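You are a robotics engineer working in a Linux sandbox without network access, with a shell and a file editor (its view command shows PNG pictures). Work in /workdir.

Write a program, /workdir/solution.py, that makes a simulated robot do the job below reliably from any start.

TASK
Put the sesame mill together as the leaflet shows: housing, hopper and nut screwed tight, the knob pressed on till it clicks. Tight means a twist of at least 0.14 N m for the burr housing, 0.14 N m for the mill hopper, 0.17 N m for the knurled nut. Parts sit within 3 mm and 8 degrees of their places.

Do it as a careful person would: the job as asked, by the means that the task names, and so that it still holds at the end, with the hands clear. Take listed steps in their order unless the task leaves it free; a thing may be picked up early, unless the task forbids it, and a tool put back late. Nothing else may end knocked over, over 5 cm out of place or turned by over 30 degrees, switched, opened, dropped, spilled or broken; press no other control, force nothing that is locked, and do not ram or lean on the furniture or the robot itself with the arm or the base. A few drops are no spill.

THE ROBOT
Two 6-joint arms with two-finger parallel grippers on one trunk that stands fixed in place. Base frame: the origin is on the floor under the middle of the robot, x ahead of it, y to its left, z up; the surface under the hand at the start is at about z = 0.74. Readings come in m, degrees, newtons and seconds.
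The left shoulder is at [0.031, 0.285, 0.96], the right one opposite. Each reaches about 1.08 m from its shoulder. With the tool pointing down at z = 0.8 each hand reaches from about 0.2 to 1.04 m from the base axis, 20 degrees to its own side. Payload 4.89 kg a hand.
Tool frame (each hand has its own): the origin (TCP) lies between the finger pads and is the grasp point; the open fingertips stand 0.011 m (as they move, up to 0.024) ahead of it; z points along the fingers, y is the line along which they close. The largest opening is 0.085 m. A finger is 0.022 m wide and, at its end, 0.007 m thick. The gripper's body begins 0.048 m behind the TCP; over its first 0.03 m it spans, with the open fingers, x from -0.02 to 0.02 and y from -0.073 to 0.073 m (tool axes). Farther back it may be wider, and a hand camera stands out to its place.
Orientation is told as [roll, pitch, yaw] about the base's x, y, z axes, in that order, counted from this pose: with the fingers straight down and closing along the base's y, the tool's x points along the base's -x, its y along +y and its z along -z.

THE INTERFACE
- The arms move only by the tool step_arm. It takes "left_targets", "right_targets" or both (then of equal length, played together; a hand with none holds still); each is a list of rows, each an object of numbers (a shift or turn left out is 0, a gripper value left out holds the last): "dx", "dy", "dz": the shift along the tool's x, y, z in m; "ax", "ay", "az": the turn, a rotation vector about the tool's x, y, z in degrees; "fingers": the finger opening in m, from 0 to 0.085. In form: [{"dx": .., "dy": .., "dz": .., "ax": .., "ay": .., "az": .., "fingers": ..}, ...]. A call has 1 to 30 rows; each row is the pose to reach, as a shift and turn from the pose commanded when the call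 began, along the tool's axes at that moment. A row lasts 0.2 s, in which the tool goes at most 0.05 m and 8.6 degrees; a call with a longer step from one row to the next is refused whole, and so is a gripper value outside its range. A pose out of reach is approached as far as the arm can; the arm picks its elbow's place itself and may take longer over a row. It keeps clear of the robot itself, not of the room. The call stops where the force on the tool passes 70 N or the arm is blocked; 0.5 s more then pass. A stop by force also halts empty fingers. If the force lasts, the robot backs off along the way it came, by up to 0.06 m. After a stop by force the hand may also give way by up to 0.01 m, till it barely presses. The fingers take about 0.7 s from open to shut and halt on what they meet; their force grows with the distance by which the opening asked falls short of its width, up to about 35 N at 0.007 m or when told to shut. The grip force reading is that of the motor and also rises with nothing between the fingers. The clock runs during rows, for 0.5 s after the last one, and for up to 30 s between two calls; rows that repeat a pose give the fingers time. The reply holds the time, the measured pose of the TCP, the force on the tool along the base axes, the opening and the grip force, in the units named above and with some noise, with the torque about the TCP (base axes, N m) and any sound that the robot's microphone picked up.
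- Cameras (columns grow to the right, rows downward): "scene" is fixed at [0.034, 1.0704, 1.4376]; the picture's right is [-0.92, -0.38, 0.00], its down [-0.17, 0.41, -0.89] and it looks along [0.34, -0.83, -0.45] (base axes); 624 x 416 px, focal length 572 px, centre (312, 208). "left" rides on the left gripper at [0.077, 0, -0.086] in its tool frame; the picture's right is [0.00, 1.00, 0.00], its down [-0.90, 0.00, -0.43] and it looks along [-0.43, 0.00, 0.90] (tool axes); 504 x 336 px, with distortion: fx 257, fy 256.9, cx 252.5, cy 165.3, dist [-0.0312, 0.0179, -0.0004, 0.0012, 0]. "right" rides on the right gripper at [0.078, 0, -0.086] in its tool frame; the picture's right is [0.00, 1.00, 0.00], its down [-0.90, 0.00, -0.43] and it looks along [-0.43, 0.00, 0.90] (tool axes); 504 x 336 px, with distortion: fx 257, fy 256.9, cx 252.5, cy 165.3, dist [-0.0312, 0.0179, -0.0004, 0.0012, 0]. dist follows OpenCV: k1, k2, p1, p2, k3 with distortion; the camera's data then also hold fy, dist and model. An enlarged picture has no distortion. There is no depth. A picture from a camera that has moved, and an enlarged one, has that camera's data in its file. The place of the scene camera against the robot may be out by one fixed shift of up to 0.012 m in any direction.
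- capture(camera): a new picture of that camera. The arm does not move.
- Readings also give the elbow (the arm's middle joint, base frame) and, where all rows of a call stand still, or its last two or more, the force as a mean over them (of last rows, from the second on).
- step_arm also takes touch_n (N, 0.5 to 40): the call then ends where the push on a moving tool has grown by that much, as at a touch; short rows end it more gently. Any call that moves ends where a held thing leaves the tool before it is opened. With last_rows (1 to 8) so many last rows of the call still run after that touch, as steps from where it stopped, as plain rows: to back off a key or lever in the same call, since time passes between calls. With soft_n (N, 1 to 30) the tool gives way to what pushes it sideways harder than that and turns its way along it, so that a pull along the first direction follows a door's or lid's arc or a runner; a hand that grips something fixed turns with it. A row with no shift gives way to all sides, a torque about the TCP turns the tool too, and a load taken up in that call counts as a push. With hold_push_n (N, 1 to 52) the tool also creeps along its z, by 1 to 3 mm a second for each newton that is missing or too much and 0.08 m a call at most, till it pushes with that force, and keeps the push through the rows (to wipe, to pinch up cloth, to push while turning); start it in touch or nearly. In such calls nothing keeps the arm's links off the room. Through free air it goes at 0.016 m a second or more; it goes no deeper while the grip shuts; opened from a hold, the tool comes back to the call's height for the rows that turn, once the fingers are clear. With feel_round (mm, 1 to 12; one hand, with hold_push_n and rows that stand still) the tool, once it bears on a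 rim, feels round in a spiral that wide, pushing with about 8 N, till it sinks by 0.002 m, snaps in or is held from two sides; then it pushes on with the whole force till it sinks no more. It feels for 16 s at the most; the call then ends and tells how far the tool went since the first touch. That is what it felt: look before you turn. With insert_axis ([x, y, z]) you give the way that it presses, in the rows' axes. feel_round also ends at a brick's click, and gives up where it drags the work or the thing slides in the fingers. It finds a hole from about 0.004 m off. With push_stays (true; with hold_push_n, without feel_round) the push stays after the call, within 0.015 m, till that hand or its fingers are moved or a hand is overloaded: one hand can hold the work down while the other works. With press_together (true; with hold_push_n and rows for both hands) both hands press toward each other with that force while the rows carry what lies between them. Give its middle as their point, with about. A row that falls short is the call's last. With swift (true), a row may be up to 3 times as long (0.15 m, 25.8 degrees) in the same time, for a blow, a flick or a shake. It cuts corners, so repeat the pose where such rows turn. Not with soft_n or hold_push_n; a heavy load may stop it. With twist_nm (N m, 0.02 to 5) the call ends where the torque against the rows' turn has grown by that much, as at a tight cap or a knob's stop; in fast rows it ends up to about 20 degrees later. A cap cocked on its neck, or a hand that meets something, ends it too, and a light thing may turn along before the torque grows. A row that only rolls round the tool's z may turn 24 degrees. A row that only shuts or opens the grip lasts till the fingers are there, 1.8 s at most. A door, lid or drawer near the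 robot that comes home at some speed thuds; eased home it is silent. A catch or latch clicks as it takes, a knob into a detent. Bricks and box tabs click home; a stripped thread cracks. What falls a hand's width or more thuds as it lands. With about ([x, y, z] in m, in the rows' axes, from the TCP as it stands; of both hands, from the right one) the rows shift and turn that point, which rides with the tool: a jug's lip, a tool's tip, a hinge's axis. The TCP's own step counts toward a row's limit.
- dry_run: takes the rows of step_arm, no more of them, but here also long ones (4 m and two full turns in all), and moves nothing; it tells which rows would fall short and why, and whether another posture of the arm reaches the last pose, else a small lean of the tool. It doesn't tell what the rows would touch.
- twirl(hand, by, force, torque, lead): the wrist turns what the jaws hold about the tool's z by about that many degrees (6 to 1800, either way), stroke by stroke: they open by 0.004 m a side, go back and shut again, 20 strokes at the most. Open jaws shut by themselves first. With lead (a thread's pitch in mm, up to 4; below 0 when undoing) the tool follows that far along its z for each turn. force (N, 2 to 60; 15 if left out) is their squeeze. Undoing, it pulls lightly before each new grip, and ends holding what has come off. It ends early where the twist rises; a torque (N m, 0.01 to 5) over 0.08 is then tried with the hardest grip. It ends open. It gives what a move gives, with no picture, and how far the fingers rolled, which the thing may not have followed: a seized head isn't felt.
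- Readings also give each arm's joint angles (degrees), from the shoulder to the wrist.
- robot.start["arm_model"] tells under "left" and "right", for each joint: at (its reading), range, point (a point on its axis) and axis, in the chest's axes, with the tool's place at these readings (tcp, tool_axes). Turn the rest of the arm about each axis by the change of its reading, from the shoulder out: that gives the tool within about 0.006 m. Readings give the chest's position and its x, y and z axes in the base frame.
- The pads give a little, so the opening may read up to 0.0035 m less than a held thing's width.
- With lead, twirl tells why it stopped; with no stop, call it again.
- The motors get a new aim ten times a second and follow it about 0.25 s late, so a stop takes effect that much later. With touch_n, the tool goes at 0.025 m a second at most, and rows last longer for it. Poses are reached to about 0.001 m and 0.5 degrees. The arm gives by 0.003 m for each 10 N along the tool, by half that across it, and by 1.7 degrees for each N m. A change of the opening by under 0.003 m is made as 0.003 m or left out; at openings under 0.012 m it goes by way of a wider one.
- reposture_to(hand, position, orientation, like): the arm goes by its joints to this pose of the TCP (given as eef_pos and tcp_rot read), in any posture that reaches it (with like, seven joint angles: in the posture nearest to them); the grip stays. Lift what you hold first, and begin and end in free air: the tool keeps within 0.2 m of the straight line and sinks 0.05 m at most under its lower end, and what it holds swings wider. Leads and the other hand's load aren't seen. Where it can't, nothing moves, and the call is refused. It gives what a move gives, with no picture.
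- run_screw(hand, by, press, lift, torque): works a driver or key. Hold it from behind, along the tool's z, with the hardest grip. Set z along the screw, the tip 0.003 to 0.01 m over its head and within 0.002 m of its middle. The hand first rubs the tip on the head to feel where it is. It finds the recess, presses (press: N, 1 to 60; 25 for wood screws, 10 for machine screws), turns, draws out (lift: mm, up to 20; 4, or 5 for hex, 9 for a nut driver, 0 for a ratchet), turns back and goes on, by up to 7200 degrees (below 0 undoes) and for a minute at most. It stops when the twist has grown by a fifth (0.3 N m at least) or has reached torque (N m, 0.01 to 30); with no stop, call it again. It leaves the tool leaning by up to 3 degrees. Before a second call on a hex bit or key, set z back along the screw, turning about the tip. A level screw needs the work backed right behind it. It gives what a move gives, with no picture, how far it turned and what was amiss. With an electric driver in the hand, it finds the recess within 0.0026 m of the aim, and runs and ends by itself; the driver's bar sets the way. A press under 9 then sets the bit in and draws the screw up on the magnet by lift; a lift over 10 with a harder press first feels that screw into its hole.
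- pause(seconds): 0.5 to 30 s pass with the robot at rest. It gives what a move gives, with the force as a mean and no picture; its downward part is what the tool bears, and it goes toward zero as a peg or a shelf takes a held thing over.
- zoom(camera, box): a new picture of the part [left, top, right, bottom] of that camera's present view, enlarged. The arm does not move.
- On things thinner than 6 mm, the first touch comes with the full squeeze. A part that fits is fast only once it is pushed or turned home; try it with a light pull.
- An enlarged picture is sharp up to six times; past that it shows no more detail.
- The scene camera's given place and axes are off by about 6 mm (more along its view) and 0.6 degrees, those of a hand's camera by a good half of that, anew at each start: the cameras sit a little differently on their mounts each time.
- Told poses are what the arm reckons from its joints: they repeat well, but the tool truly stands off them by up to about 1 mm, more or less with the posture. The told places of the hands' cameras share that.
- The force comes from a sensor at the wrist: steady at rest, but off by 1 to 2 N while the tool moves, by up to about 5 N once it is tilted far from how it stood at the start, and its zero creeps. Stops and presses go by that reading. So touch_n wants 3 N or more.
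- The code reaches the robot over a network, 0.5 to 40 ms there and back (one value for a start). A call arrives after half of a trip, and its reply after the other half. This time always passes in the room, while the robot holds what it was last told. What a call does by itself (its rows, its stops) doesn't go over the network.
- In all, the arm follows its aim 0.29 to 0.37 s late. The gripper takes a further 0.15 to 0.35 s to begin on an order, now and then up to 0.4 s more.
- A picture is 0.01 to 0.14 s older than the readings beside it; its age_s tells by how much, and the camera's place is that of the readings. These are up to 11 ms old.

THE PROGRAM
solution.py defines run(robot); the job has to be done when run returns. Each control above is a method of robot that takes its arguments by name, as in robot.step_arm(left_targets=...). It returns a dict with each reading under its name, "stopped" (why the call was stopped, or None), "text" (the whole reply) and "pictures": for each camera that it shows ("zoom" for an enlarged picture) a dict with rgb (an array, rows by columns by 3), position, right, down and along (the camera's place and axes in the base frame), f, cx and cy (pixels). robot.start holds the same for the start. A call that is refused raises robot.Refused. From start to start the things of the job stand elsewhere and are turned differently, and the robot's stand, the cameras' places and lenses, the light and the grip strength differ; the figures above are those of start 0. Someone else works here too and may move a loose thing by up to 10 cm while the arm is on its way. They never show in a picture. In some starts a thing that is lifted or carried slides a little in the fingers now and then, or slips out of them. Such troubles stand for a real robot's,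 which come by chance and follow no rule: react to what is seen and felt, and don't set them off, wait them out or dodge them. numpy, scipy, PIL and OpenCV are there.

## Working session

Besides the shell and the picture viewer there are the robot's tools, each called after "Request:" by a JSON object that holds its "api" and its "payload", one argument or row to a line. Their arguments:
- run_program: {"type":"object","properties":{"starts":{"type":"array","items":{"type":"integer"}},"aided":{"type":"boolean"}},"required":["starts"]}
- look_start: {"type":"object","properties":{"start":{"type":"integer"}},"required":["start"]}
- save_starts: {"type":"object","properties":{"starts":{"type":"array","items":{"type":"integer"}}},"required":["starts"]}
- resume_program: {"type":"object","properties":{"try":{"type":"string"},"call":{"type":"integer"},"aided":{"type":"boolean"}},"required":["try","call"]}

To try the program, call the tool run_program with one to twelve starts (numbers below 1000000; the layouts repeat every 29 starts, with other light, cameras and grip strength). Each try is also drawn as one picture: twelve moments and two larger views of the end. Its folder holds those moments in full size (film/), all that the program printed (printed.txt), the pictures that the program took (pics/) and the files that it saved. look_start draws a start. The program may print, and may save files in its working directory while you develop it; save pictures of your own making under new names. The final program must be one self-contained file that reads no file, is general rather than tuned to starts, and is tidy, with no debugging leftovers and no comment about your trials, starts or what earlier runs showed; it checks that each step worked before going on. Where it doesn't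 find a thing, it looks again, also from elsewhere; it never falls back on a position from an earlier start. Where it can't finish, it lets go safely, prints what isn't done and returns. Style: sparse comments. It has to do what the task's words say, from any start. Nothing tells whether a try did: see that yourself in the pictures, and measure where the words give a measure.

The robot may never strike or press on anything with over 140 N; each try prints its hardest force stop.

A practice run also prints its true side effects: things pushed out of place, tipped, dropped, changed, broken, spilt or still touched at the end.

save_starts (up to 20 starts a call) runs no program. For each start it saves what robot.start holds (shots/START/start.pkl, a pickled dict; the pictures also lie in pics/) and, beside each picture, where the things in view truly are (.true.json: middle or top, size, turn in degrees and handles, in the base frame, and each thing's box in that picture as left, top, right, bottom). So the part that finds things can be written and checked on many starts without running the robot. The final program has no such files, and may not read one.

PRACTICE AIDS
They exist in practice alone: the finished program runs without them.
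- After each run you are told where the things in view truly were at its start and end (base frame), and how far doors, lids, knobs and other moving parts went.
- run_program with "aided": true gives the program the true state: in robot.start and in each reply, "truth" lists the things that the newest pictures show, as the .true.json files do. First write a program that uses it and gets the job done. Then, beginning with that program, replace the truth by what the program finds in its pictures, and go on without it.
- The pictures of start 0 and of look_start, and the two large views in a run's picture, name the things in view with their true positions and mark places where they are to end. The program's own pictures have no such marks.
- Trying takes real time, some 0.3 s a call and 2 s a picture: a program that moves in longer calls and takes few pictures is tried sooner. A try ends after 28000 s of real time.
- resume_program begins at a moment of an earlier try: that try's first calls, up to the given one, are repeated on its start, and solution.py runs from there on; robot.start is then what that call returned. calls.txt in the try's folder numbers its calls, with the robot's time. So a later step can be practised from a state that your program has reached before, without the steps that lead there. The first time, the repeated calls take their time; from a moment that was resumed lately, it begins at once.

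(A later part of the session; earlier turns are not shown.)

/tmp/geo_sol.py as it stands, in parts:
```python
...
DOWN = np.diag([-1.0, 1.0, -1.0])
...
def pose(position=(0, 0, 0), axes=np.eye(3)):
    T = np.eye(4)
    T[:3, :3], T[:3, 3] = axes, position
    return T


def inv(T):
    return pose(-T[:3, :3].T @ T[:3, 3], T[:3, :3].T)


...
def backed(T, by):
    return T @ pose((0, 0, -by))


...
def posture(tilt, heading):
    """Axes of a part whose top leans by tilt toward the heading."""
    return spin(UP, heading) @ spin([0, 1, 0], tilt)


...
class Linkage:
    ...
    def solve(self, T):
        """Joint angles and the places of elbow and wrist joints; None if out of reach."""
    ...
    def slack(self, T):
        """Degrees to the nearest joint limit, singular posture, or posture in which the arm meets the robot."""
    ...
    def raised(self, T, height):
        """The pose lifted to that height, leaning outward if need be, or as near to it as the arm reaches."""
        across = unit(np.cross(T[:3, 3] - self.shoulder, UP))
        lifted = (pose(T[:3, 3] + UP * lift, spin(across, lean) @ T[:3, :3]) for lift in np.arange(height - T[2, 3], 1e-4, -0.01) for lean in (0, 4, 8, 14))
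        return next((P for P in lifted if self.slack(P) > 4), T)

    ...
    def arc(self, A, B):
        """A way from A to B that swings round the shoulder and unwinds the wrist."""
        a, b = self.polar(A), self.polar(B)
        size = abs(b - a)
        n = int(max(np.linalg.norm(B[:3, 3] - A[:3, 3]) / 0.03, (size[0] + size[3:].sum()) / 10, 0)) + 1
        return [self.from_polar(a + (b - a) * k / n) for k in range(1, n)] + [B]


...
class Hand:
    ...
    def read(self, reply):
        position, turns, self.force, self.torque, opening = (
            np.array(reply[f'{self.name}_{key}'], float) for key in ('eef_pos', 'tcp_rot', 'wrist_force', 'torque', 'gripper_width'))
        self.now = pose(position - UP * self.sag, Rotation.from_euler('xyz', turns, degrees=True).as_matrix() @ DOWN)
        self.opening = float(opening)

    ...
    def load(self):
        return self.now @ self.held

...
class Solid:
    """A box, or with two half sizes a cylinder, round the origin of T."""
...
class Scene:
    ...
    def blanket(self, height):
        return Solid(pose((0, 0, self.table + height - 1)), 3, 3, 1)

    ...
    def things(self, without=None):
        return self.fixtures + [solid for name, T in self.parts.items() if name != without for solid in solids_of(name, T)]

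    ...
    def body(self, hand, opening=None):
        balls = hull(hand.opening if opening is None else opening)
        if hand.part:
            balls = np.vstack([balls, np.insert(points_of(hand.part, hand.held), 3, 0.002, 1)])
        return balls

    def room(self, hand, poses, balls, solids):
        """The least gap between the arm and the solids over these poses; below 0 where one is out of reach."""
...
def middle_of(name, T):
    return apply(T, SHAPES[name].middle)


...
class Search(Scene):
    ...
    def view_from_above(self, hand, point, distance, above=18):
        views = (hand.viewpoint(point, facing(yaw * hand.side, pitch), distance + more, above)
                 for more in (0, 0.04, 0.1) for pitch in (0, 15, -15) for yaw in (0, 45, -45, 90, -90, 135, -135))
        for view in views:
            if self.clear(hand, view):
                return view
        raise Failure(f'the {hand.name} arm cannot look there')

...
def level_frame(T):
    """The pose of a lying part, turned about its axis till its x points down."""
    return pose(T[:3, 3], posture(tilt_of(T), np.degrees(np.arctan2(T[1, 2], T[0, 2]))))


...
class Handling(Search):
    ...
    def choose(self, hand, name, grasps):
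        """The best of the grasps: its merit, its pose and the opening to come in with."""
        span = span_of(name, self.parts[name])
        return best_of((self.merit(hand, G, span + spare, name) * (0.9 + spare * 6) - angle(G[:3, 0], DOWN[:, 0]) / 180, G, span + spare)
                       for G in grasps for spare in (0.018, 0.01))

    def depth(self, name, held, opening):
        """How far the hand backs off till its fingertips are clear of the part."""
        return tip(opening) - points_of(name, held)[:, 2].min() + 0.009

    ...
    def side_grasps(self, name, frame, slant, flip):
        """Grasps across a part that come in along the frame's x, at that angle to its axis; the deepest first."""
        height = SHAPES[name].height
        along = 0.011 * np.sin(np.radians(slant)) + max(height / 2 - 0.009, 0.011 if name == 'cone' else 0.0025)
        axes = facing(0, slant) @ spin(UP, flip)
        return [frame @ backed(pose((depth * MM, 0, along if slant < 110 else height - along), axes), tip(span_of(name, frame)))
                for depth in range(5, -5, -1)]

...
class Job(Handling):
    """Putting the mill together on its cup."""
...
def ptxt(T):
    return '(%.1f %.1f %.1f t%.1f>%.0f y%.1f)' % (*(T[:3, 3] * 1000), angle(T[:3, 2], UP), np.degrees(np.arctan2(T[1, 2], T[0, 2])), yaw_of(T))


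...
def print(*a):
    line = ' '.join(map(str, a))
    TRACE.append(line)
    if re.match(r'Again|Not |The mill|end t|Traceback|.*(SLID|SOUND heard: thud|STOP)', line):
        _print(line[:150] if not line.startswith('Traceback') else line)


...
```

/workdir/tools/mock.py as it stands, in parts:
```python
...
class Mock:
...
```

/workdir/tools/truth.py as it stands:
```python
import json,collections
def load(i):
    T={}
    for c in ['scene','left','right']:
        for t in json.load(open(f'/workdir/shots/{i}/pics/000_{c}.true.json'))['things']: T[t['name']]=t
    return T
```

View /tmp/m.png

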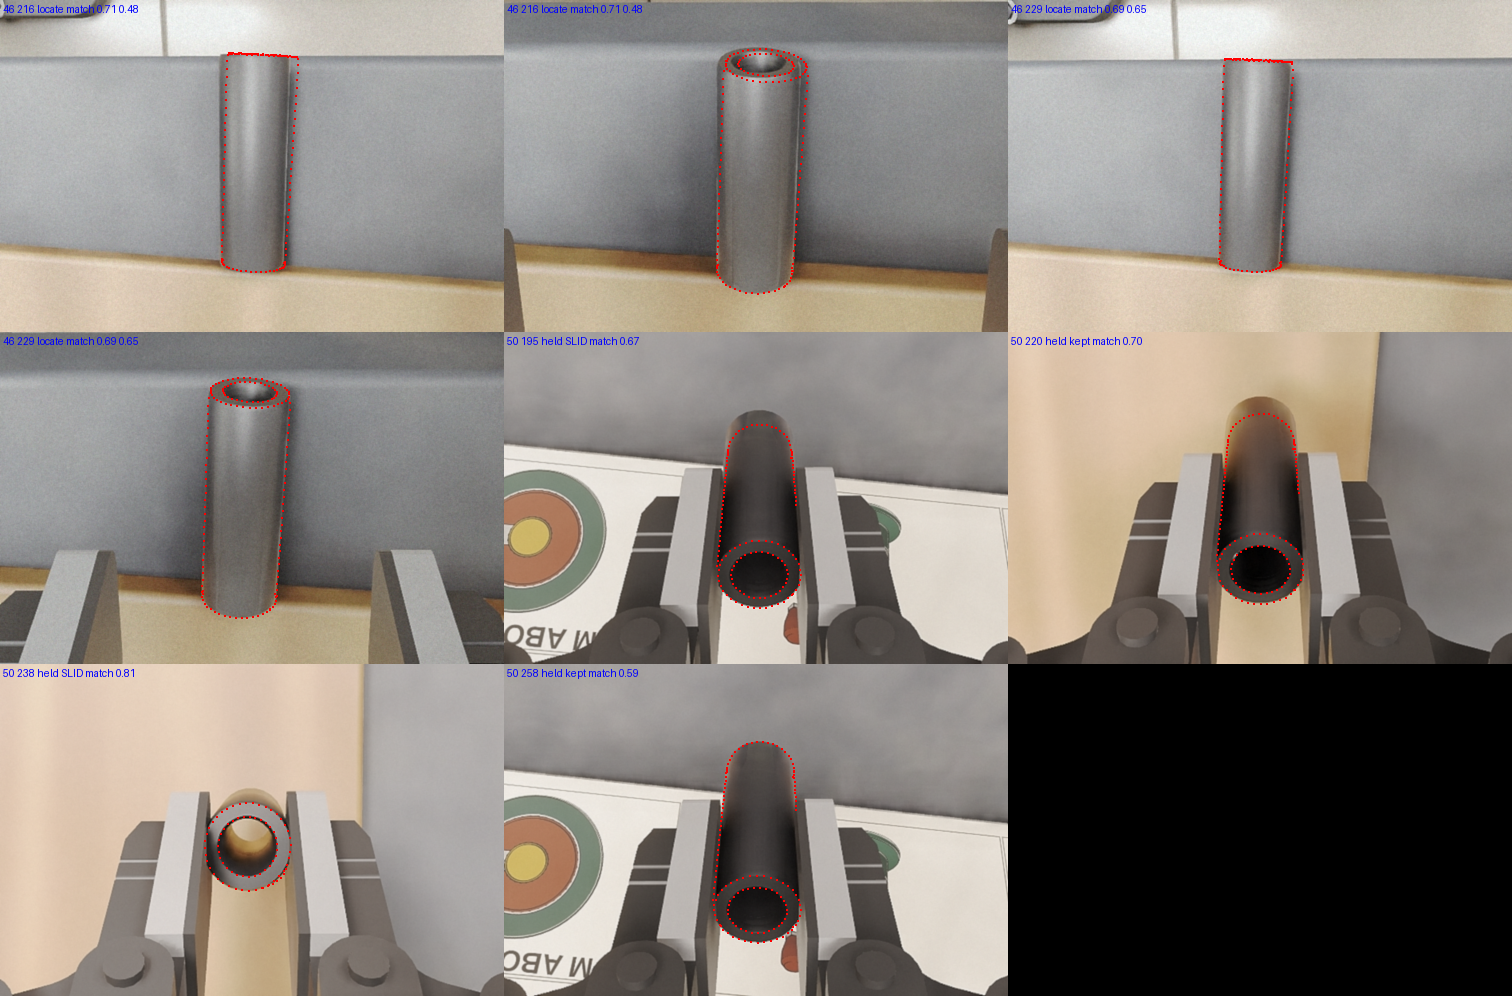

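```bash
cd /workdir && for d in runs/03[247]*; do if grep -q twists $d/trace.txt; then echo $d; awk '/nut_on/,/twists/' $d/trace.txt | grep "stroke\|twists" | tail -4 | cut -c1-140; fi; done
cat > /tmp/t3.py <<'EOF'
import sys; sys.argv=['x']
import os; os.environ['SOL']='/tmp/geo_sol.py'
exec(open('/workdir/tools/mock.py').read().split("if __name__")[0])
st=pickle.load(open('/workdir/runs/037_start50/state_pre_knob.pkl','rb'))
m=Mock(21); job=Job(m); job.__dict__.update(st['job']); job.fixtures=[Solid(inv(b),*h) for b,h in st['fixtures']]
for h,d in zip(job.hands,st['hands']): h.__dict__.update(d)
hand=job.right; job.parts['knob']=pose((0.4286,-0.2287,0.7606),posture(86.9,-5))
A=job.view_from_above(hand,middle_of('knob',job.parts['knob']),0.19,-3)
F=level_frame(job.parts['knob']); merit,Gp,op=job.choose(hand,'knob',job.side_grasps('knob',F,58,180)); print(merit,ptxt(Gp@pose(axes=DOWN)))
B=backed(Gp,job.depth('knob',inv(Gp)@job.parts['knob'],op))
print(hand.links.solve(A)[0].round(),hand.links.solve(B)[0].round(),hand.links.limits)
balls, solids = job.body(hand, op), job.things() + [job.blanket(0.047)]
for height in np.arange(B[2,3],1.24,0.03):
    a,b=hand.links.raised(A,height),hand.links.raised(B,height)
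    way=[hand.links.raised(T,height) for T in hand.links.arc(a,b)]
    print(round(height,3),round(a[2,3],3),round(b[2,3],3),round(job.room(hand,[a,b],balls,solids),3),round(job.room(hand,way,balls,solids),3),np.round([hand.links.slack(T) for T in way]).min())
print([hand.links.solve(T)[0].round() for T in way][::3])
EOF
python /tmp/t3.py
```

```text
runs/034_start15
[388] stroke 2176 False foot 0.6 [-1.7  0.1  0. ] [-0.03 -0.21  0.04] 0.0241
[392] stroke 2325 False foot 0.5 [-2.2  0.5  0. ] [-0.05 -0.21  0.08] 0.0235
[396] stroke 2441 True foot -0.3 [ 0.1 -0.2  0.3] [ 0.02 -0.24 -0.16] 0.0241
[414] twists [0.16 0.24 0.19 0.18 0.25 0.19 0.13 0.25 0.22]
runs/034_start18
[372] stroke 2175 False foot 0.6 [-2.5  0.8  0.6] [0.06 0.07 0.03] 0.0237
[376] stroke 2325 False foot 0.2 [-3.2  0.4  0.4] [ 0.04 -0.03  0.13] 0.0241
[380] stroke 2437 True foot -0.5 [ 1.5  1.3 -0.1] [-0.05 -0.03 -0.14] 0.0237
[398] twists [0.26 0.22 0.37 0.27 0.21 0.34 0.31 0.18 0.29]
runs/037_start37
[534] stroke 2283 False foot 0.9 [-0.7 -0.9 -0.4] [ 0.04 -0.07  0.03] 0.0234
[538] stroke 2412 False foot -0.4 [-1.1 -1.9  0.2] [-0.06 -0.07  0.14] 0.0241
[542] stroke 2464 True foot -0.4 [ 1.8  1.9 -0.1] [-0.04 -0.03 -0.17] 0.0241
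[560] twists [0.24 0.17 0.3  0.23 0.12 0.22 0.25 0.17 0.2 ]
runs/037_start38
[373] stroke 2176 False foot 0.7 [-0.6 -0.7 -0.1] [-0.06  0.15  0.04] 0.024
[377] stroke 2326 False foot 0.2 [-0.6 -0.4 -0.2] [0.07 0.02 0.1 ] 0.024
[381] stroke 2447 True foot -0.5 [ 2.   0.3 -0.2] [ 0.01  0.05 -0.07] 0.024
[399] twists [0.18 0.13 0.26 0.17 0.15 0.25 0.23 0.11 0.2 ]
runs/037_start42
[380] stroke 2177 False foot 0.6 [ 0.2 -0.6  0.2] [-0.2  -0.07  0.04] 0.0235
[384] stroke 2328 False foot 0.2 [-0.5 -0.1  0.2] [-0.01  0.03  0.1 ] 0.0241
[388] stroke 2452 True foot -0.4 [1.8 0.3 0.6] [ 0.03 -0.04 -0.14] 0.0235
[406] twists [0.11 0.14 0.2  0.21 0.09 0.18 0.17 0.18 0.17]
runs/037_start50
[469] stroke 2175 False foot 0.5 [-1.7 -0.7  0.6] [ 0.14 -0.2   0.05] 0.0241
[473] stroke 2325 False foot -0.0 [-1.1  0.7  0.5] [-0.06 -0.04  0.14] 0.0238
[477] stroke 2340 True foot 0.1 [ 2.  -0.2  1.3] [ 0.01 -0.12 -0.03] 0.0238
[495] twists [0.12 0.12 0.12 0.22 0.33 0.28 0.13 0.16 0.14]
14.028632294253892 (455.0 -231.0 786.2 t28.9>-5 y175.0)
[  8.   5. 134. 139.  90.   8.] [   5.   25.  112.  108.   85. -171.] [[-170.  170.]
 [ -95.  112.]
 [   2.  164.]
 [ -66.  273.]
 [-170.  170.]
 [-175.  175.]]
0.801 0.844 0.801 -0.01 -0.01 4.0
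0.831 0.844 0.801 -0.01 -0.01 4.0
0.861 0.861 0.801 -0.01 -0.01 4.0
0.891 0.891 0.801 -0.01 -0.01 4.0
0.921 0.921 0.801 -0.01 -0.01 4.0
0.951 0.951 0.801 -0.01 -0.01 4.0
0.981 0.981 0.801 -0.01 -0.01 4.0
1.011 1.011 0.801 -0.01 -0.01 4.0
1.041 1.041 0.801 -0.01 -0.01 4.0
1.071 1.071 0.801 -0.01 -0.01 4.0
1.101 1.101 0.801 -0.01 -0.01 4.0
1.131 1.131 0.801 -0.01 -0.01 4.0
1.161 1.161 0.801 -0.01 -0.01 4.0
1.191 1.191 0.801 -0.01 -0.01 4.0
1.221 1.221 0.801 -0.01 -0.01 4.0
[array([  8., -11.,  88.,  76.,  90.,   0.]), array([  8.,  -8.,  85.,  71.,  89., -24.]), array([  7.,  -5.,  82.,  67.,  88., -49.]), array([  7.,  -2.,  78.,  63.,  88., -73.]), array([  6.,   0.,  75.,  59.,  87., -98.]), array([   6.,    3.,   72.,   55.,   87., -122.]), array([   5.,    6.,   69.,   51.,   86., -147.]), array([   5.,   25.,  112.,  108.,   85., -171.])]grep: runs/032_start0/trace.txt: No such file or directory
grep: runs/032_start13/trace.txt: No such file or directory
grep: runs/032_start15/trace.txt: No such file or directory
grep: runs/032_start18/trace.txt: No such file or directory
```

```bash
cd /workdir && wc -l src/*.py && cat src/kin.py src/shapes.py
```

```text
  109 src/dev.py
   28 src/devmove.py
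  137 src/hand.py
  572 src/job.py
  142 src/kin.py
  118 src/scene.py
  237 src/search.py
  135 src/shapes.py
   87 src/survey.py
  154 src/vision.py
 1719 total
import numpy as np
import cv2
from scipy.optimize import least_squares, linear_sum_assignment
from scipy.spatial.transform import Rotation

MM = 0.001
UP = np.array([0.0, 0.0, 1.0])
DOWN = np.diag([-1.0, 1.0, -1.0])


def unit(v):
    return v / np.maximum(np.linalg.norm(v, axis=-1, keepdims=True), 1e-12)


def spin(axis, degrees):
    return Rotation.from_rotvec(np.asarray(axis, float) * degrees, degrees=True).as_matrix()


def pose(position=(0, 0, 0), axes=np.eye(3)):
    T = np.eye(4)
    T[:3, :3], T[:3, 3] = axes, position
    return T


def inv(T):
    return pose(-T[:3, :3].T @ T[:3, 3], T[:3, :3].T)


def apply(T, points):
    return points @ T[:3, :3].T + T[:3, 3]


def shifted(T, by):
    return pose(T[:3, 3] + by, T[:3, :3])


def backed(T, by):
    return T @ pose((0, 0, -by))


def turned(T, centre, degrees):
    """A pose turned about the vertical through centre."""
    return pose(centre, spin(UP, degrees)) @ pose(-centre) @ T


def posture(tilt, heading):
    """Axes of a part whose top leans by tilt toward the heading."""
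    return spin(UP, heading) @ spin([0, 1, 0], tilt)


def yaw_of(T):
    return np.degrees(np.arctan2(T[1, 0], T[0, 0]))


def tilt_of(T):
    return angle(T[:3, 2], UP)


def wrap(degrees, period=360.0):
    return (degrees + period / 2) % period - period / 2


def angle(a, b):
    return np.degrees(np.arccos(np.clip(unit(a) @ unit(b), -1, 1)))


def turn_of(R):
    return Rotation.from_matrix(R).as_rotvec(degrees=True)


def between(A, B, share):
    return pose(A[:3, 3] + share * (B[:3, 3] - A[:3, 3]), A[:3, :3] @ spin(turn_of(A[:3, :3].T @ B[:3, :3]), share))


class Linkage:
    """Closed-form kinematics of one arm, elbow up, worked out for the left and mirrored for the right."""

    def __init__(self, model, chest):
        p = np.array(model['point']) + chest
        self.mirror = np.diag([1.0, np.sign(p[0, 1] - chest[1]), 1.0, 1.0])
        self.shoulder, self.base = p[0], self.mirror[:3, :3] @ p[0]
        self.limits = np.array(model['range'])[[0, 1, 3, 4, 5, 6]]
        self.upper, self.fore, self.side, self.neck, self.tool = 0.425, 0.392, 0.134, 0.1, 0.242

    def solve(self, T):
        """Joint angles and the places of elbow and wrist joints; None if out of reach."""
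        T = self.mirror @ T @ self.mirror
        d = T[:3, 2]
        third = T[:3, 3] - self.tool * d
        v = third - self.base
        span = np.hypot(v[0], v[1])
        if span < self.side + 0.02:
            return None
        q1 = -np.arctan2(v[1], v[0]) - np.arcsin(self.side / span)
        ahead, across = np.array([np.cos(q1), -np.sin(q1), 0]), np.array([np.sin(q1), np.cos(q1), 0])
        w = unit(np.cross(d, across))
        second = third - self.neck * w
        first = second + self.side * across
        r, z = (first - self.base) @ ahead, first[2] - self.base[2]
        bend = (r * r + z * z - self.upper ** 2 - self.fore ** 2) / (2 * self.upper * self.fore)
        if abs(bend) > 1:
            return None
        q3 = np.arccos(bend)
        q2 = np.arctan2(r, z) - np.arctan2(self.fore * np.sin(q3), self.upper + self.fore * bend)
        q4 = q2 + q3 + np.arctan2(w[2], w @ ahead)
        q5 = np.arccos(-d @ across)
        q6 = np.arctan2(np.cross(w, T[:3, 0]) @ d, -w @ T[:3, 0])
        elbow = self.base + self.upper * (np.sin(q2) * ahead + np.cos(q2) * UP)
        return np.degrees([q1, q2, q3, q4, q5, q6]), np.array([elbow, first, second, third]) @ self.mirror[:3, :3]

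    def slack(self, T):
        """Degrees to the nearest joint limit, singular posture, or posture in which the arm meets the robot."""
        found = self.solve(T)
        if found is None:
            return -90.0
        q = found[0]
        backward = q[1] + 44 + 0.65 * min(q[0] + 45, 0)
        return min((q - self.limits[:, 0]).min(), (self.limits[:, 1] - q).min(), q[2] - 12, 160 - q[2], q[4] - 14, 166 - q[4], backward)

    def raised(self, T, height):
        """The pose lifted to that height, leaning outward if need be, or as near to it as the arm reaches."""
        across = unit(np.cross(T[:3, 3] - self.shoulder, UP))
        lifted = (pose(T[:3, 3] + UP * lift, spin(across, lean) @ T[:3, :3]) for lift in np.arange(height - T[2, 3], 1e-4, -0.01) for lean in (0, 4, 8, 14))
        return next((P for P in lifted if self.slack(P) > 4), T)

    def polar(self, T):
        q = self.solve(T)[0]
        p = (self.mirror @ T)[:3, 3] - self.base
        return np.array([q[0], (spin(UP, q[0]) @ p)[0], p[2], q[3] - q[1] - q[2], q[4], q[5]])

    def from_polar(self, u):
        R = spin([0, 1, 0], -u[3]) @ spin([1, 0, 0], u[4] - 90) @ spin(UP, u[5]) @ DOWN
        swing = spin(UP, -u[0])
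        p = self.base + swing @ [u[1], self.tool * R[1, 2] - self.side, u[2]]
        return self.mirror @ pose(p, swing @ R) @ self.mirror

    def arc(self, A, B):
        """A way from A to B that swings round the shoulder and unwinds the wrist."""
        a, b = self.polar(A), self.polar(B)
        size = abs(b - a)
        n = int(max(np.linalg.norm(B[:3, 3] - A[:3, 3]) / 0.03, (size[0] + size[3:].sum()) / 10, 0)) + 1
        return [self.from_polar(a + (b - a) * k / n) for k in range(1, n)] + [B]


def outline(corners, closed=True, gap=1.0):
    """Points and tangents along a polyline."""
    corners = np.array(corners, float)
    ends = np.roll(corners, -1, 0)
    pieces = []
    for a, b in list(zip(corners, ends))[:None if closed else -1]:
        n = int(np.linalg.norm(b - a) / gap + 0.5) or 1
        pieces.append(np.c_[a + np.outer((np.arange(n) + 0.5) / n, b - a), np.tile(unit(b - a), (n, 1))])
    return np.vstack(pieces)


def loop(r, z, x=0.0, wave=0.0, lobes=0):
    a = np.linspace(0, 2 * np.pi, int(np.clip(4 * r + 12, 6 * lobes, 72)), endpoint=False)
    r = r + wave * np.cos(lobes * a)
    points = np.c_[x + r * np.cos(a), r * np.sin(a), z + 0 * a]
    return np.c_[points, unit(np.roll(points, -1, 0) - np.roll(points, 1, 0))]


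def hexagon(flats, z):
    a = np.radians(np.arange(30, 390, 60))
    return outline(np.c_[np.c_[np.cos(a), np.sin(a)] * flats / np.sqrt(3), z + 0 * a], gap=0.7)


def both_ends(edges):
    return np.vstack([edges, edges * [-1, -1, 1, -1, -1, 1]])


class Shape:
    """A turned part in mm: its half section (r, z) counter-clockwise, the circles that show, and its key edges."""

    def __init__(self, section, rims, keys=(), period=0, opaque=None, rounded=np.inf, lobed=False):
        self.section = np.array(section) * MM
        self.radius, self.height = self.section.max(0)
        self.middle = UP * self.height / 2
        self.reach = np.hypot(self.radius, self.height / 2)
        self.period, self.lobed = period, lobed
        scale = [MM] * 3 + [1] * 3
        self.rims = np.vstack([loop(r, z) for r, z in rims]) * scale
        self.keys = np.vstack([np.empty((0, 6)), *keys]) * scale
        filled = np.zeros((600, 300), np.uint8)
        for polygon in opaque or [section]:
            cv2.fillPoly(filled, [np.int32(np.round(np.array(polygon) * 5)) + [0, 10]], 1)
        self.filled = cv2.erode(filled, np.ones((5, 5), np.uint8)) > 0
        flanks = outline(self.section, gap=1.5 * MM)
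        self.flanks = flanks[flanks[:, 3] > 0.2]
        self.skin = np.array([spin(UP, 137.5 * k) @ [r, 0, z] for k, (r, z, _, _) in enumerate(flanks) if r > 0.25 * self.radius])
        self.bends = np.vstack([np.empty((0, 10))] + [
            np.c_[loop(*here) * scale, np.tile(np.r_[np.subtract(here, before), np.subtract(after, here)], (len(loop(*here)), 1))]
            for before, here, after in zip(section, section[1:], section[2:]) if here[1] >= rounded and after[1] > here[1]])

    def hides(self, points, eye):
        rays = unit(eye - points)
        nearest = ((self.middle - points) * rays).sum(1, keepdims=True)
        start = np.maximum(nearest - self.reach, 0)
        t = start + np.maximum(nearest + self.reach - start, 0) * np.linspace(0, 1, 40)
        x, y, z = (points[:, None, k] + t * rays[:, None, k] for k in range(3))
        rows = np.clip(z * 5000 + 10.5, 0, 599).astype(int)
        return self.filled[rows, np.minimum(np.hypot(x, y) * 5000 + 0.5, 299).astype(int)].any(1)

    def edges(self, eye, keyed):
        """Points and tangents of the edges seen from eye, all in the part's frame."""
        r, z, dr, dz = self.flanks.T
        c = (r + dr / dz * (eye[2] - z)) / max(np.hypot(*eye[:2]), 1e-6)
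        r, z, dr, dz, c = np.tile(np.array([r, z, dr, dz, c])[:, abs(c) < 0.97], 2)
        a = np.arctan2(eye[1], eye[0]) + np.arccos(c) * np.repeat([1, -1], len(c) // 2)
        sides = np.c_[r * np.cos(a), r * np.sin(a), z, dr * np.cos(a), dr * np.sin(a), dz]
        ray = eye - self.bends[:, :3]
        out = (ray[:, :2] * unit(self.bends[:, :2])).sum(1, keepdims=True)
        grazed = (out * self.bends[:, 7::2] - ray[:, 2:] * self.bends[:, 6::2]).prod(1) < 0
        found = self.keys if keyed and self.lobed else np.vstack([self.rims, sides, self.bends[grazed, :6]] + [self.keys] * keyed)
        return found[~self.hides(found[:, :3], eye)]


PIN = 68 * MM
SHAPES = {
    'cup': Shape(
        [(0, 0), (42.8, 0), (42.4, 6.5), (30.5, 14), (29, 38), (25.3, 38), (25.3, 45.2), (24.4, 46), (21, 46), (21, 8), (0, 8)],
        [(42.9, 0.5), (42.4, 6.5), (30.5, 14), (29, 38), (25.3, 45.2), (24.4, 46), (20.98, 46)]),
    'housing': Shape(
        [(25.7, 0), (29.2, 0), (28.8, 22), (25.3, 22), (25.3, 29.2), (24.4, 30), (21, 30), (21, 14.2), (16.5, 14.2),
         (16.5, 8), (25.7, 8)],
        [(29.2, 0), (29, 8), (28.8, 22), (25.3, 29.2), (24.4, 30), (21, 30), (16.5, 14.2), (16.5, 8), (7, 12.2), (4.2, 12.2), (25.7, 0)],
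        [both_ends(outline([(21, s * 4.5, 30), (24.6, s * 4.5, 30)], False, 0.25)) for s in (-1, 1)]
        + [edges[abs(edges[:, 1]) > 5] for edges in (loop(24.4, 30), loop(25.3, 29.2))]
        + [outline(np.array([(7.5, s * 1.8, 12), (16, s * 1.8, 12)]) @ spin(UP, -a), False, 0.5) for s in (-1, 1) for a in (90, 210, 330)], 360),
    'shaft': Shape(
        [(0, 0), (2, 0), (3, 1), (3, 11), (7, 11), (7, 13.7), (3.8, 13.7), (3.8, 93.5), (2.9, 96.5), (2.9, 106), (2, 107.5),
         (0, 107.5)],
        [(1.7, 0.2), (7, 11.9), (7, 13.5), (2, 107.5), (2.9, 106)], [hexagon(7, 93.5)], 60),
    'tip': Shape(
        [(0, 88), (3.5, 88), (3.5, 93.5), (2.9, 96.5), (2.9, 106), (2, 107.5), (0, 107.5)], [(2, 107.5), (2.9, 106)], [hexagon(7, 93.5)], 60),
    'cone': Shape(
        [(4, 0), (12, 0), (12, 1.5), (8.9, 12.9), (8.7, 25.3), (8, 26.3), (4, 26.3)], [(12.4, 1.5), (9, 25.3), (4.05, 26.3), (4.05, 0)],
        [hexagon(7.7, 26.3), loop(9, 25.3, wave=-0.5, lobes=6), loop(9.3, 12.9, wave=-0.5, lobes=6), loop(12.4, 1.5, wave=0.45, lobes=12)],
        60, lobed=True),
    'ring': Shape(
        [(13.5, 0), (20.4, 0), (20.4, 24), (17, 24)], [(20.4, 1), (20.2, 23.9), (16.95, 24), (13.6, 0.8)],
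        [both_ends(outline([(20.3, -3, z), (24.3, -3, z), (24.3, 3, z), (20.3, 3, z)], False, 0.6)) for z in (9, 15)], 180),
    'sleeve': Shape(
        [(4.4, 0), (6.9, 0), (7.45, 0.8), (7.45, 44.2), (7, 45), (4.4, 45)], [(7.4, 0.8), (7.15, 44.9), (4.9, 45), (4.9, 0)]),
    'hopper': Shape(
        [(25.7, 0), (29.2, 0), (29, 49.4), (28.2, 50), (25.7, 50)],
        [(29.2, 0), (29.2, 7), (29, 49.5), (25.7, 50), (25.7, 19.2), (25.7, 16.4), (18, 19.2), (18, 16.4), (25.7, 0)],
        opaque=[[(25.7, 0), (29.2, 0), (29.2, 7), (25.7, 7)], [(18, 16.4), (25.7, 16.4), (25.7, 19.2), (18, 19.2)]]),
    'lid': Shape(
        [(8, 0), (24, 0), (25.2, 1.2), (25.2, 7), (29, 7), (29, 15.4), (27.5, 17), (8, 17)],
        [(24, 0), (29, 7), (29, 15.4), (27.5, 17), (8, 17), (8, 0)]),
    'crank': Shape(
        [(4, 0), (9.5, 0), (9.5, 12.3), (4, 12.3)], [(9.5, 0), (9.5, 12.3), (4.05, 12.3)],
        [hexagon(7.7, 12.3), loop(2.6, 17.5, 68),
         outline([(11, -5.75, 3.5), (73.3, -5.75, 3.5), (73.3, 5.75, 3.5), (11, 5.75, 3.5)], False, 1.5)], 360),
    'nut': Shape(
        [(3, 0), (6.9, 0), (12.1, 3.4), (12.1, 13.1), (10.9, 15.1), (4.8, 17), (0, 17), (0, 13), (3, 13)],
        [(12.1, 3.4), (12.1, 13.1), (10.9, 15.1), (6.9, 0), (3.5, 0)]),
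    'knob': Shape(
        [(3.2, 0), (7.8, 0), (11.1, 12), (11.8, 16), (12, 24), (9, 28.3), (5, 29.5), (0, 30), (0, 15), (3.2, 15)],
        [(7.8, 0), (4, 0)], rounded=5),
}


def tip(opening):
    """How far the fingertips stand ahead of the TCP."""
    return np.interp(opening, [0, 0.012, 0.024, 0.04, 0.058, 0.07, 0.085], [24, 24.2, 23.7, 22.3, 19.3, 15.9, 10.7]) * MM


def finger_boxes(opening):
    """Low and high corners of pads and knuckles in the tool's frame."""
    y, z = opening / 2, tip(opening)
    boxes = np.array([[(-0.011, y, z - 0.038), (0.011, y + 0.007, z)],
                      [(-0.008, y, z - 0.038), (0.008, y + 0.014, z - 0.009)],
                      [(-0.019, y + 0.001, -0.06), (0.019, y + 0.018, z - 0.038)],
                      [(-0.014, y, -0.08), (0.014, 0.058 + 0.35 * y, z - 0.046)]])
    return np.vstack([boxes, np.sort(boxes * [1, -1, 1], 1)])
```

```bash
cd /workdir && cat src/vision.py src/hand.py
```

```text
class Shot:
    """A picture with the pose of its camera, and of the tool whose fingers may be in the way."""

    def __init__(self, picture, camera, tool, opening):
        self.f, self.centre = picture['f'], np.array([picture['cx'], picture['cy']])
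        self.rgb = picture['rgb']
        if np.any(picture.get('dist', 0)):
            matrix = np.array([[self.f, 0, picture['cx']], [0, picture['fy'], picture['cy']], [0, 0, 1]])
            self.rgb = cv2.undistort(self.rgb, matrix, np.array(picture['dist'], float))
        self.camera, self.tool, self.opening = camera, tool, opening
        self.size = np.array(self.rgb.shape[1::-1])
        self.cache = {}

    @property
    def eye(self):
        return self.camera[:3, 3]

    def project(self, points):
        q = (points - self.eye) @ self.camera[:3, :3]
        return self.centre + self.f * q[..., :2] / np.maximum(q[..., 2:], 0.01)

    def on_level(self, pixels, z):
        rays = np.insert((pixels - self.centre) / self.f, 2, 1, -1) @ self.camera[:3, :3].T
        return self.eye + rays * (z - self.eye[2]) / np.minimum(rays[..., 2:], -1e-3)

    def scale(self, point):
        return self.f / np.linalg.norm(point - self.eye)

    def behind_fingers(self, points):
        eye = apply(inv(self.tool), self.eye)
        rays = apply(inv(self.tool), points) - eye + 1e-9
        t = (finger_boxes(self.opening)[:, :, None] - eye) / rays
        enter = t.min(1).max(-1)
        return ((enter < t.max(1).min(-1)) & (enter < 0.995)).any(0)

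    def shows(self, points):
        pixels = self.project(points)
        return ((pixels > 3) & (pixels < self.size - 4)).all(-1) & ~self.behind_fingers(points)

    def smooth(self, blur):
        if blur not in self.cache:
            self.cache[blur] = cv2.GaussianBlur(self.rgb.astype(np.float32), (0, 0), blur)
        return self.cache[blur]

    def grain(self, blur):
        """Edge direction as a doubled angle; its length nears 1 on clear edges."""
        if ('grain', blur) not in self.cache:
            gx, gy = (cv2.Sobel(self.smooth(blur), -1, *order, scale=0.125) for order in ((1, 0), (0, 1)))
            xx, yy, xy = (gx * gx).sum(2), (gy * gy).sum(2), (gx * gy).sum(2)
            self.cache['grain', blur] = np.dstack([xx - yy, 2 * xy]) / (xx + yy + (5 / blur) ** 2)[..., None]
        return self.cache['grain', blur]

    def edges(self, shape, T, keyed=False, others=()):
        """The visible edge points of a part at pose T, their pixels and their normals in the picture."""
        local = shape.edges(apply(inv(T), self.eye), keyed)
        points, tangents = apply(T, local[:, :3]), local[:, 3:] @ T[:3, :3].T
        seen = self.shows(points)
        for other, at in others:
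            seen &= ~other.hides(apply(inv(at), points), apply(inv(at), self.eye))
        return self.traced(points[seen], tangents[seen])

    def traced(self, points, tangents):
        pixels = self.project(points)
        return points, pixels, unit(self.project(points + tangents * 1e-4) - pixels)[:, ::-1] * [1, -1]

    def agreement(self, pixels, normals, blur):
        """Per point, how well the picture shows an edge with this normal, from -1 to 1."""
        doubled = np.stack([normals[..., 0] ** 2 - normals[..., 1] ** 2, 2 * normals[..., 0] * normals[..., 1]], -1)
        return (sample(self.grain(blur), pixels) * doubled).sum(-1)

    def edge_offsets(self, pixels, normals, spread):
        """Distance along each normal to the likeliest edge, and how clear that edge is."""
        pitch = max(0.6, spread / 4)
        steps = np.arange(-11, 12) * pitch
        colours = sample(self.smooth(1 if spread < 5 else 2), pixels[:, None] + steps[:, None] * normals[:, None])
        slope = np.linalg.norm(colours[:, 2:] - colours[:, :-2], axis=2)
        before, here, after = slope[:, :-2], slope[:, 1:-1], slope[:, 2:]
        merit = np.sqrt(here) * np.exp(-0.5 * (steps[2:-2] / spread) ** 2) * ((here >= before) & (here > after))
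        best = np.arange(len(pixels)), merit.argmax(1)
        a, b, c = before[best], here[best], after[best]
        offsets = steps[2:-2][best[1]] + pitch * np.clip(0.5 * (a - c) / np.minimum(a - 2 * b + c, -1e-6), -0.5, 0.5)
        return offsets, (merit[best] > 0) * b * b / (b * b + 60 * pitch ** 2)


def sample(image, pixels):
    if pixels.size == 0:
        return np.zeros(pixels.shape[:-1] + image.shape[2:])
    grid = np.float32(pixels.reshape(len(pixels), -1, 2))
    return cv2.remap(image, grid, None, cv2.INTER_LINEAR).reshape(pixels.shape[:-1] + image.shape[2:])


def match(shape, T, shots, keyed=False, others=(), blur=1, least=0):
    """The mean agreement along the visible edges, counted over at least so many points."""
    values = np.concatenate([s.agreement(*s.edges(shape, T, keyed, others)[1:], blur) for s in shots])
    return values.sum() / max(len(values) + 10, least)


def fit(shape, start, shots, slack, keyed=False, others=(), spreads=(2, 1.2, 0.7, 0.4, 0.3, 0.25), frame=np.eye(3), pivot=None):
    """Pull a part's pose onto the edges in the pictures; slack is the expected error along and about frame, in mm and degrees."""
    weight = np.diag(1 / (np.array(slack) * np.repeat([MM, np.pi / 180], 3)) ** 2)
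    pivot = shape.middle if pivot is None else pivot
    T, moved = start, np.zeros(6)
    for spread in spreads:
        centre = apply(T, pivot)
        rows, gaps, trust = [], [], []
        for shot in shots:
            points, pixels, normals = shot.edges(shape, T, keyed, others)
            scale = shot.scale(centre)
            offsets, clear = shot.edge_offsets(pixels, normals, max(spread * MM * scale, 1.2))
            push = np.stack([((shot.project(points + 1e-4 * axis) - pixels) * normals).sum(1) for axis in frame.T], 1) * 1e4
            rows.append(np.c_[push, np.cross((points - centre) @ frame, push)] / scale)
            gaps.append(offsets / scale)
            trust.append(clear)
        rows, gaps, trust = np.vstack(rows), np.concatenate(gaps), np.concatenate(trust)
        step, noise = np.zeros(6), spread * MM
        for _ in range(4):
            w = trust / (1 + ((gaps - rows @ step) / (0.6 * noise)) ** 2) / noise ** 2
            step = np.linalg.solve(rows.T * w @ rows + weight, rows.T * w @ gaps - weight @ moved)
        moved += step
        R = spin(frame @ step[3:], 180 / np.pi) @ T[:3, :3]
        T = pose(centre + frame @ step[:3] - R @ pivot, R)
    return T


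def slide(shape, T, shots, radius, step=0.8 * MM, keyed=False, others=()):
    """Try a pose at all level shifts within radius; returns the best match and the pose there."""
    ticks = np.arange(-int(radius / step), int(radius / step) + 1) * step
    shifts = np.stack(np.meshgrid(ticks, ticks, [0]), -1).reshape(-1, 1, 3)
    values, count = np.zeros(len(shifts)), 10
    for shot in shots:
        points, _, normals = shot.edges(shape, T, keyed, others)
        every = len(points) // 100 + 1
        blur = max(round(0.6 * step * shot.scale(T[:3, 3])), 1)
        values += shot.agreement(shot.project(points[::every] + shifts), normals[::every], blur).sum(1)
        count += len(points[::every])
    return values.max() / count, shifted(T, shifts[values.argmax(), 0])


def find_key(shape, T, shots, others=()):
    """Turn a part about its axis to where its slots, lugs, hexagon or arm show best."""
    turns = np.arange(-shape.period / 2, shape.period / 2, 1.5)
    values = np.zeros(len(turns))
    for k, turn in enumerate(turns):
        at = T @ pose(axes=spin(UP, turn))
        points, tangents = apply(at, shape.keys[:, :3]), shape.keys[:, 3:] @ at[:3, :3].T
        for shot in shots:
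            seen = shot.shows(points)
            for other, place in [(shape, at), *others]:
                seen &= ~other.hides(apply(inv(place), points), apply(inv(place), shot.eye))
            values[k] += shot.agreement(*shot.traced(points[seen], tangents[seen])[1:], 1).sum()
    values = sum(np.roll(values, k) * w for k, w in zip(range(-2, 3), (1, 2, 3, 2, 1)))
    return T @ pose(axes=spin(UP, turns[values.argmax()]))


class Failure(Exception):
    """A step that did not work."""


class Dropped(Failure):
    """The held part has left the fingers."""

    def __init__(self, hand, name):
        super().__init__(f'the {name} slipped out')
        self.hand = hand


class Hand:
    """One arm with its gripper and camera."""

    def __init__(self, robot, name):
        self.robot, self.name = robot, name
        self.side = 1 if name == 'left' else -1
        self.links = Linkage(robot.start['arm_model'][name], np.array(robot.start['chest position']))
        self.sag = 0.0
        self.read(robot.start)
        self.aim = self.now
        picture = robot.start['pictures'][name]
        self.mount = inv(self.now) @ pose(picture['position'], camera_axes(picture))
        self.lens = picture['f'], np.array([picture['cx'], picture['cy']]), np.array(picture['rgb'].shape[1::-1])
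        self.misfit = np.zeros(6)
        self.part, self.held, self.width = None, np.eye(4), 0.0
        self.snapped = False

    def read(self, reply):
        position, turns, self.force, self.torque, opening = (
            np.array(reply[f'{self.name}_{key}'], float) for key in ('eef_pos', 'tcp_rot', 'wrist_force', 'torque', 'gripper_width'))
        self.now = pose(position - UP * self.sag, Rotation.from_euler('xyz', turns, degrees=True).as_matrix() @ DOWN)
        self.opening = float(opening)

    @property
    def yaw(self):
        return yaw_of(self.now @ pose(axes=DOWN))

    @property
    def load(self):
        return self.now @ self.held

    def follow(self, path, fingers=None, pace=1.0, rest=0, **options):
        """Moves through the poses; returns why it was stopped, or None."""
        steps, A = [], self.aim
        for B in path:
            turn = turn_of(A[:3, :3].T @ B[:3, :3])
            most = 22 if np.hypot(*turn[:2]) < 1e-3 and np.allclose(A[:3, 3], B[:3, 3], atol=1e-6) else 8.4
            n = int(max(np.linalg.norm(B[:3, 3] - A[:3, 3]) / 0.045, np.linalg.norm(turn) / most) / pace) + 1
            steps += [between(A, B, (k + 1) / n) for k in range(n)]
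            A = B
        steps += [A] * rest
        for first in range(0, len(steps), 30):
            rows = []
            for B in steps[first:first + 30]:
                step = inv(self.aim) @ B
                rows.append(dict(zip(('dx', 'dy', 'dz', 'ax', 'ay', 'az'), np.r_[step[:3, 3], turn_of(step[:3, :3])].tolist())))
                if fingers is not None:
                    rows[-1]['fingers'] = float(np.clip(fingers, 0, 0.085))
            reply = self.robot.step_arm(**{f'{self.name}_targets': rows}, **options)
            self.read(reply)
            self.snapped |= any(line.startswith('heard') and ('snap' in line or 'click' in line) for line in reply['text'].splitlines())
            stopped = reply['stopped']
            astray = stopped or 'hold_push_n' in options or np.linalg.norm(self.now[:3, 3] - B[:3, 3]) > 0.004
            self.aim = self.now if astray else B
            if stopped and self.part and 'left the tool' in stopped:
                self.read(self.robot.pause(seconds=1))
            if self.part and fingers is None and self.opening < self.width - 0.005:
                name, self.part = self.part, None
                self.grip(self.width + 0.012)
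                raise Dropped(self, name)
            if stopped:
                return stopped
        return None

    def grip(self, opening):
        self.follow([self.aim], opening)

    def push(self, force, rows=3):
        self.follow([self.aim] * rows, hold_push_n=force)

    def roll(self, degrees, **options):
        """Turns clockwise about the tool's axis; returns whether the twist stopped it, and how far it got."""
        before = self.yaw
        stopped = self.follow([self.aim @ pose(axes=spin(UP, a)) for a in (degrees / 2, degrees)], **options)
        return bool(stopped), (before - self.yaw + 30) % 360 - 30

    def ease(self):
        """Takes off a push, whose aim lies deeper than the tool by the arm's give."""
        if self.force[2] > 4:
            self.follow([backed(self.aim, self.force[2] * 0.45 * MM)], rest=1)
            self.aim = self.now

    def settle(self, B):
        """Takes out the small error that a move leaves."""
        for _ in range(2):
            error = inv(self.now) @ B
            if np.linalg.norm(error[:3, 3]) < 0.25 * MM and np.linalg.norm(turn_of(error[:3, :3])) < 0.25:
                break
            self.aim = self.now
            self.follow([B], rest=1)
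        self.aim = B

    def camera(self, tool):
        return tool @ self.mount @ pose(self.misfit[:3], spin(self.misfit[3:], 180 / np.pi))

    def viewpoint(self, point, axes, distance, above=18):
        """The tool pose with these axes from which the point shows that many degrees above the picture's middle."""
        camera = self.camera(pose(axes=axes))
        ray = camera[:3, :3] @ [0, -np.sin(np.radians(above)), np.cos(np.radians(above))]
        return pose(point - distance * ray - camera[:3, 3], axes)

    def shoot(self, point=None, radius=None):
        """A whole picture, or an enlarged one of a ball round the point."""
        if point is None:
            picture = self.robot.capture(camera=self.name)['pictures'][self.name]
        else:
            f, centre, size = self.lens
            q = apply(inv(self.camera(self.now)), point)
            half = np.clip(f * radius * np.linalg.norm(q) / q[2] ** 2, size[1] / 12, size[1] / 2.2) * size / size[1]
            middle = np.clip(centre + f * q[:2] / max(q[2], 0.01), half, size - half)
            box = np.round(np.r_[middle - half, middle + half]).astype(int).tolist()
            picture = self.robot.zoom(camera=self.name, box=box)['pictures']['zoom']
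        tool = pose(self.now[:3, 3], camera_axes(picture) @ self.mount[:3, :3].T)
        return Shot(picture, self.camera(tool), tool, self.opening)


def camera_axes(picture):
    return Rotation.from_matrix(np.column_stack([picture['right'], picture['down'], picture['along']])).as_matrix()


def facing(yaw=0.0, pitch=0.0):
    """Tool axes: pointing down, pitched toward the camera's side by so many degrees, then turned about the vertical."""
    return spin(UP, yaw) @ spin([0, 1, 0], -pitch) @ DOWN
```

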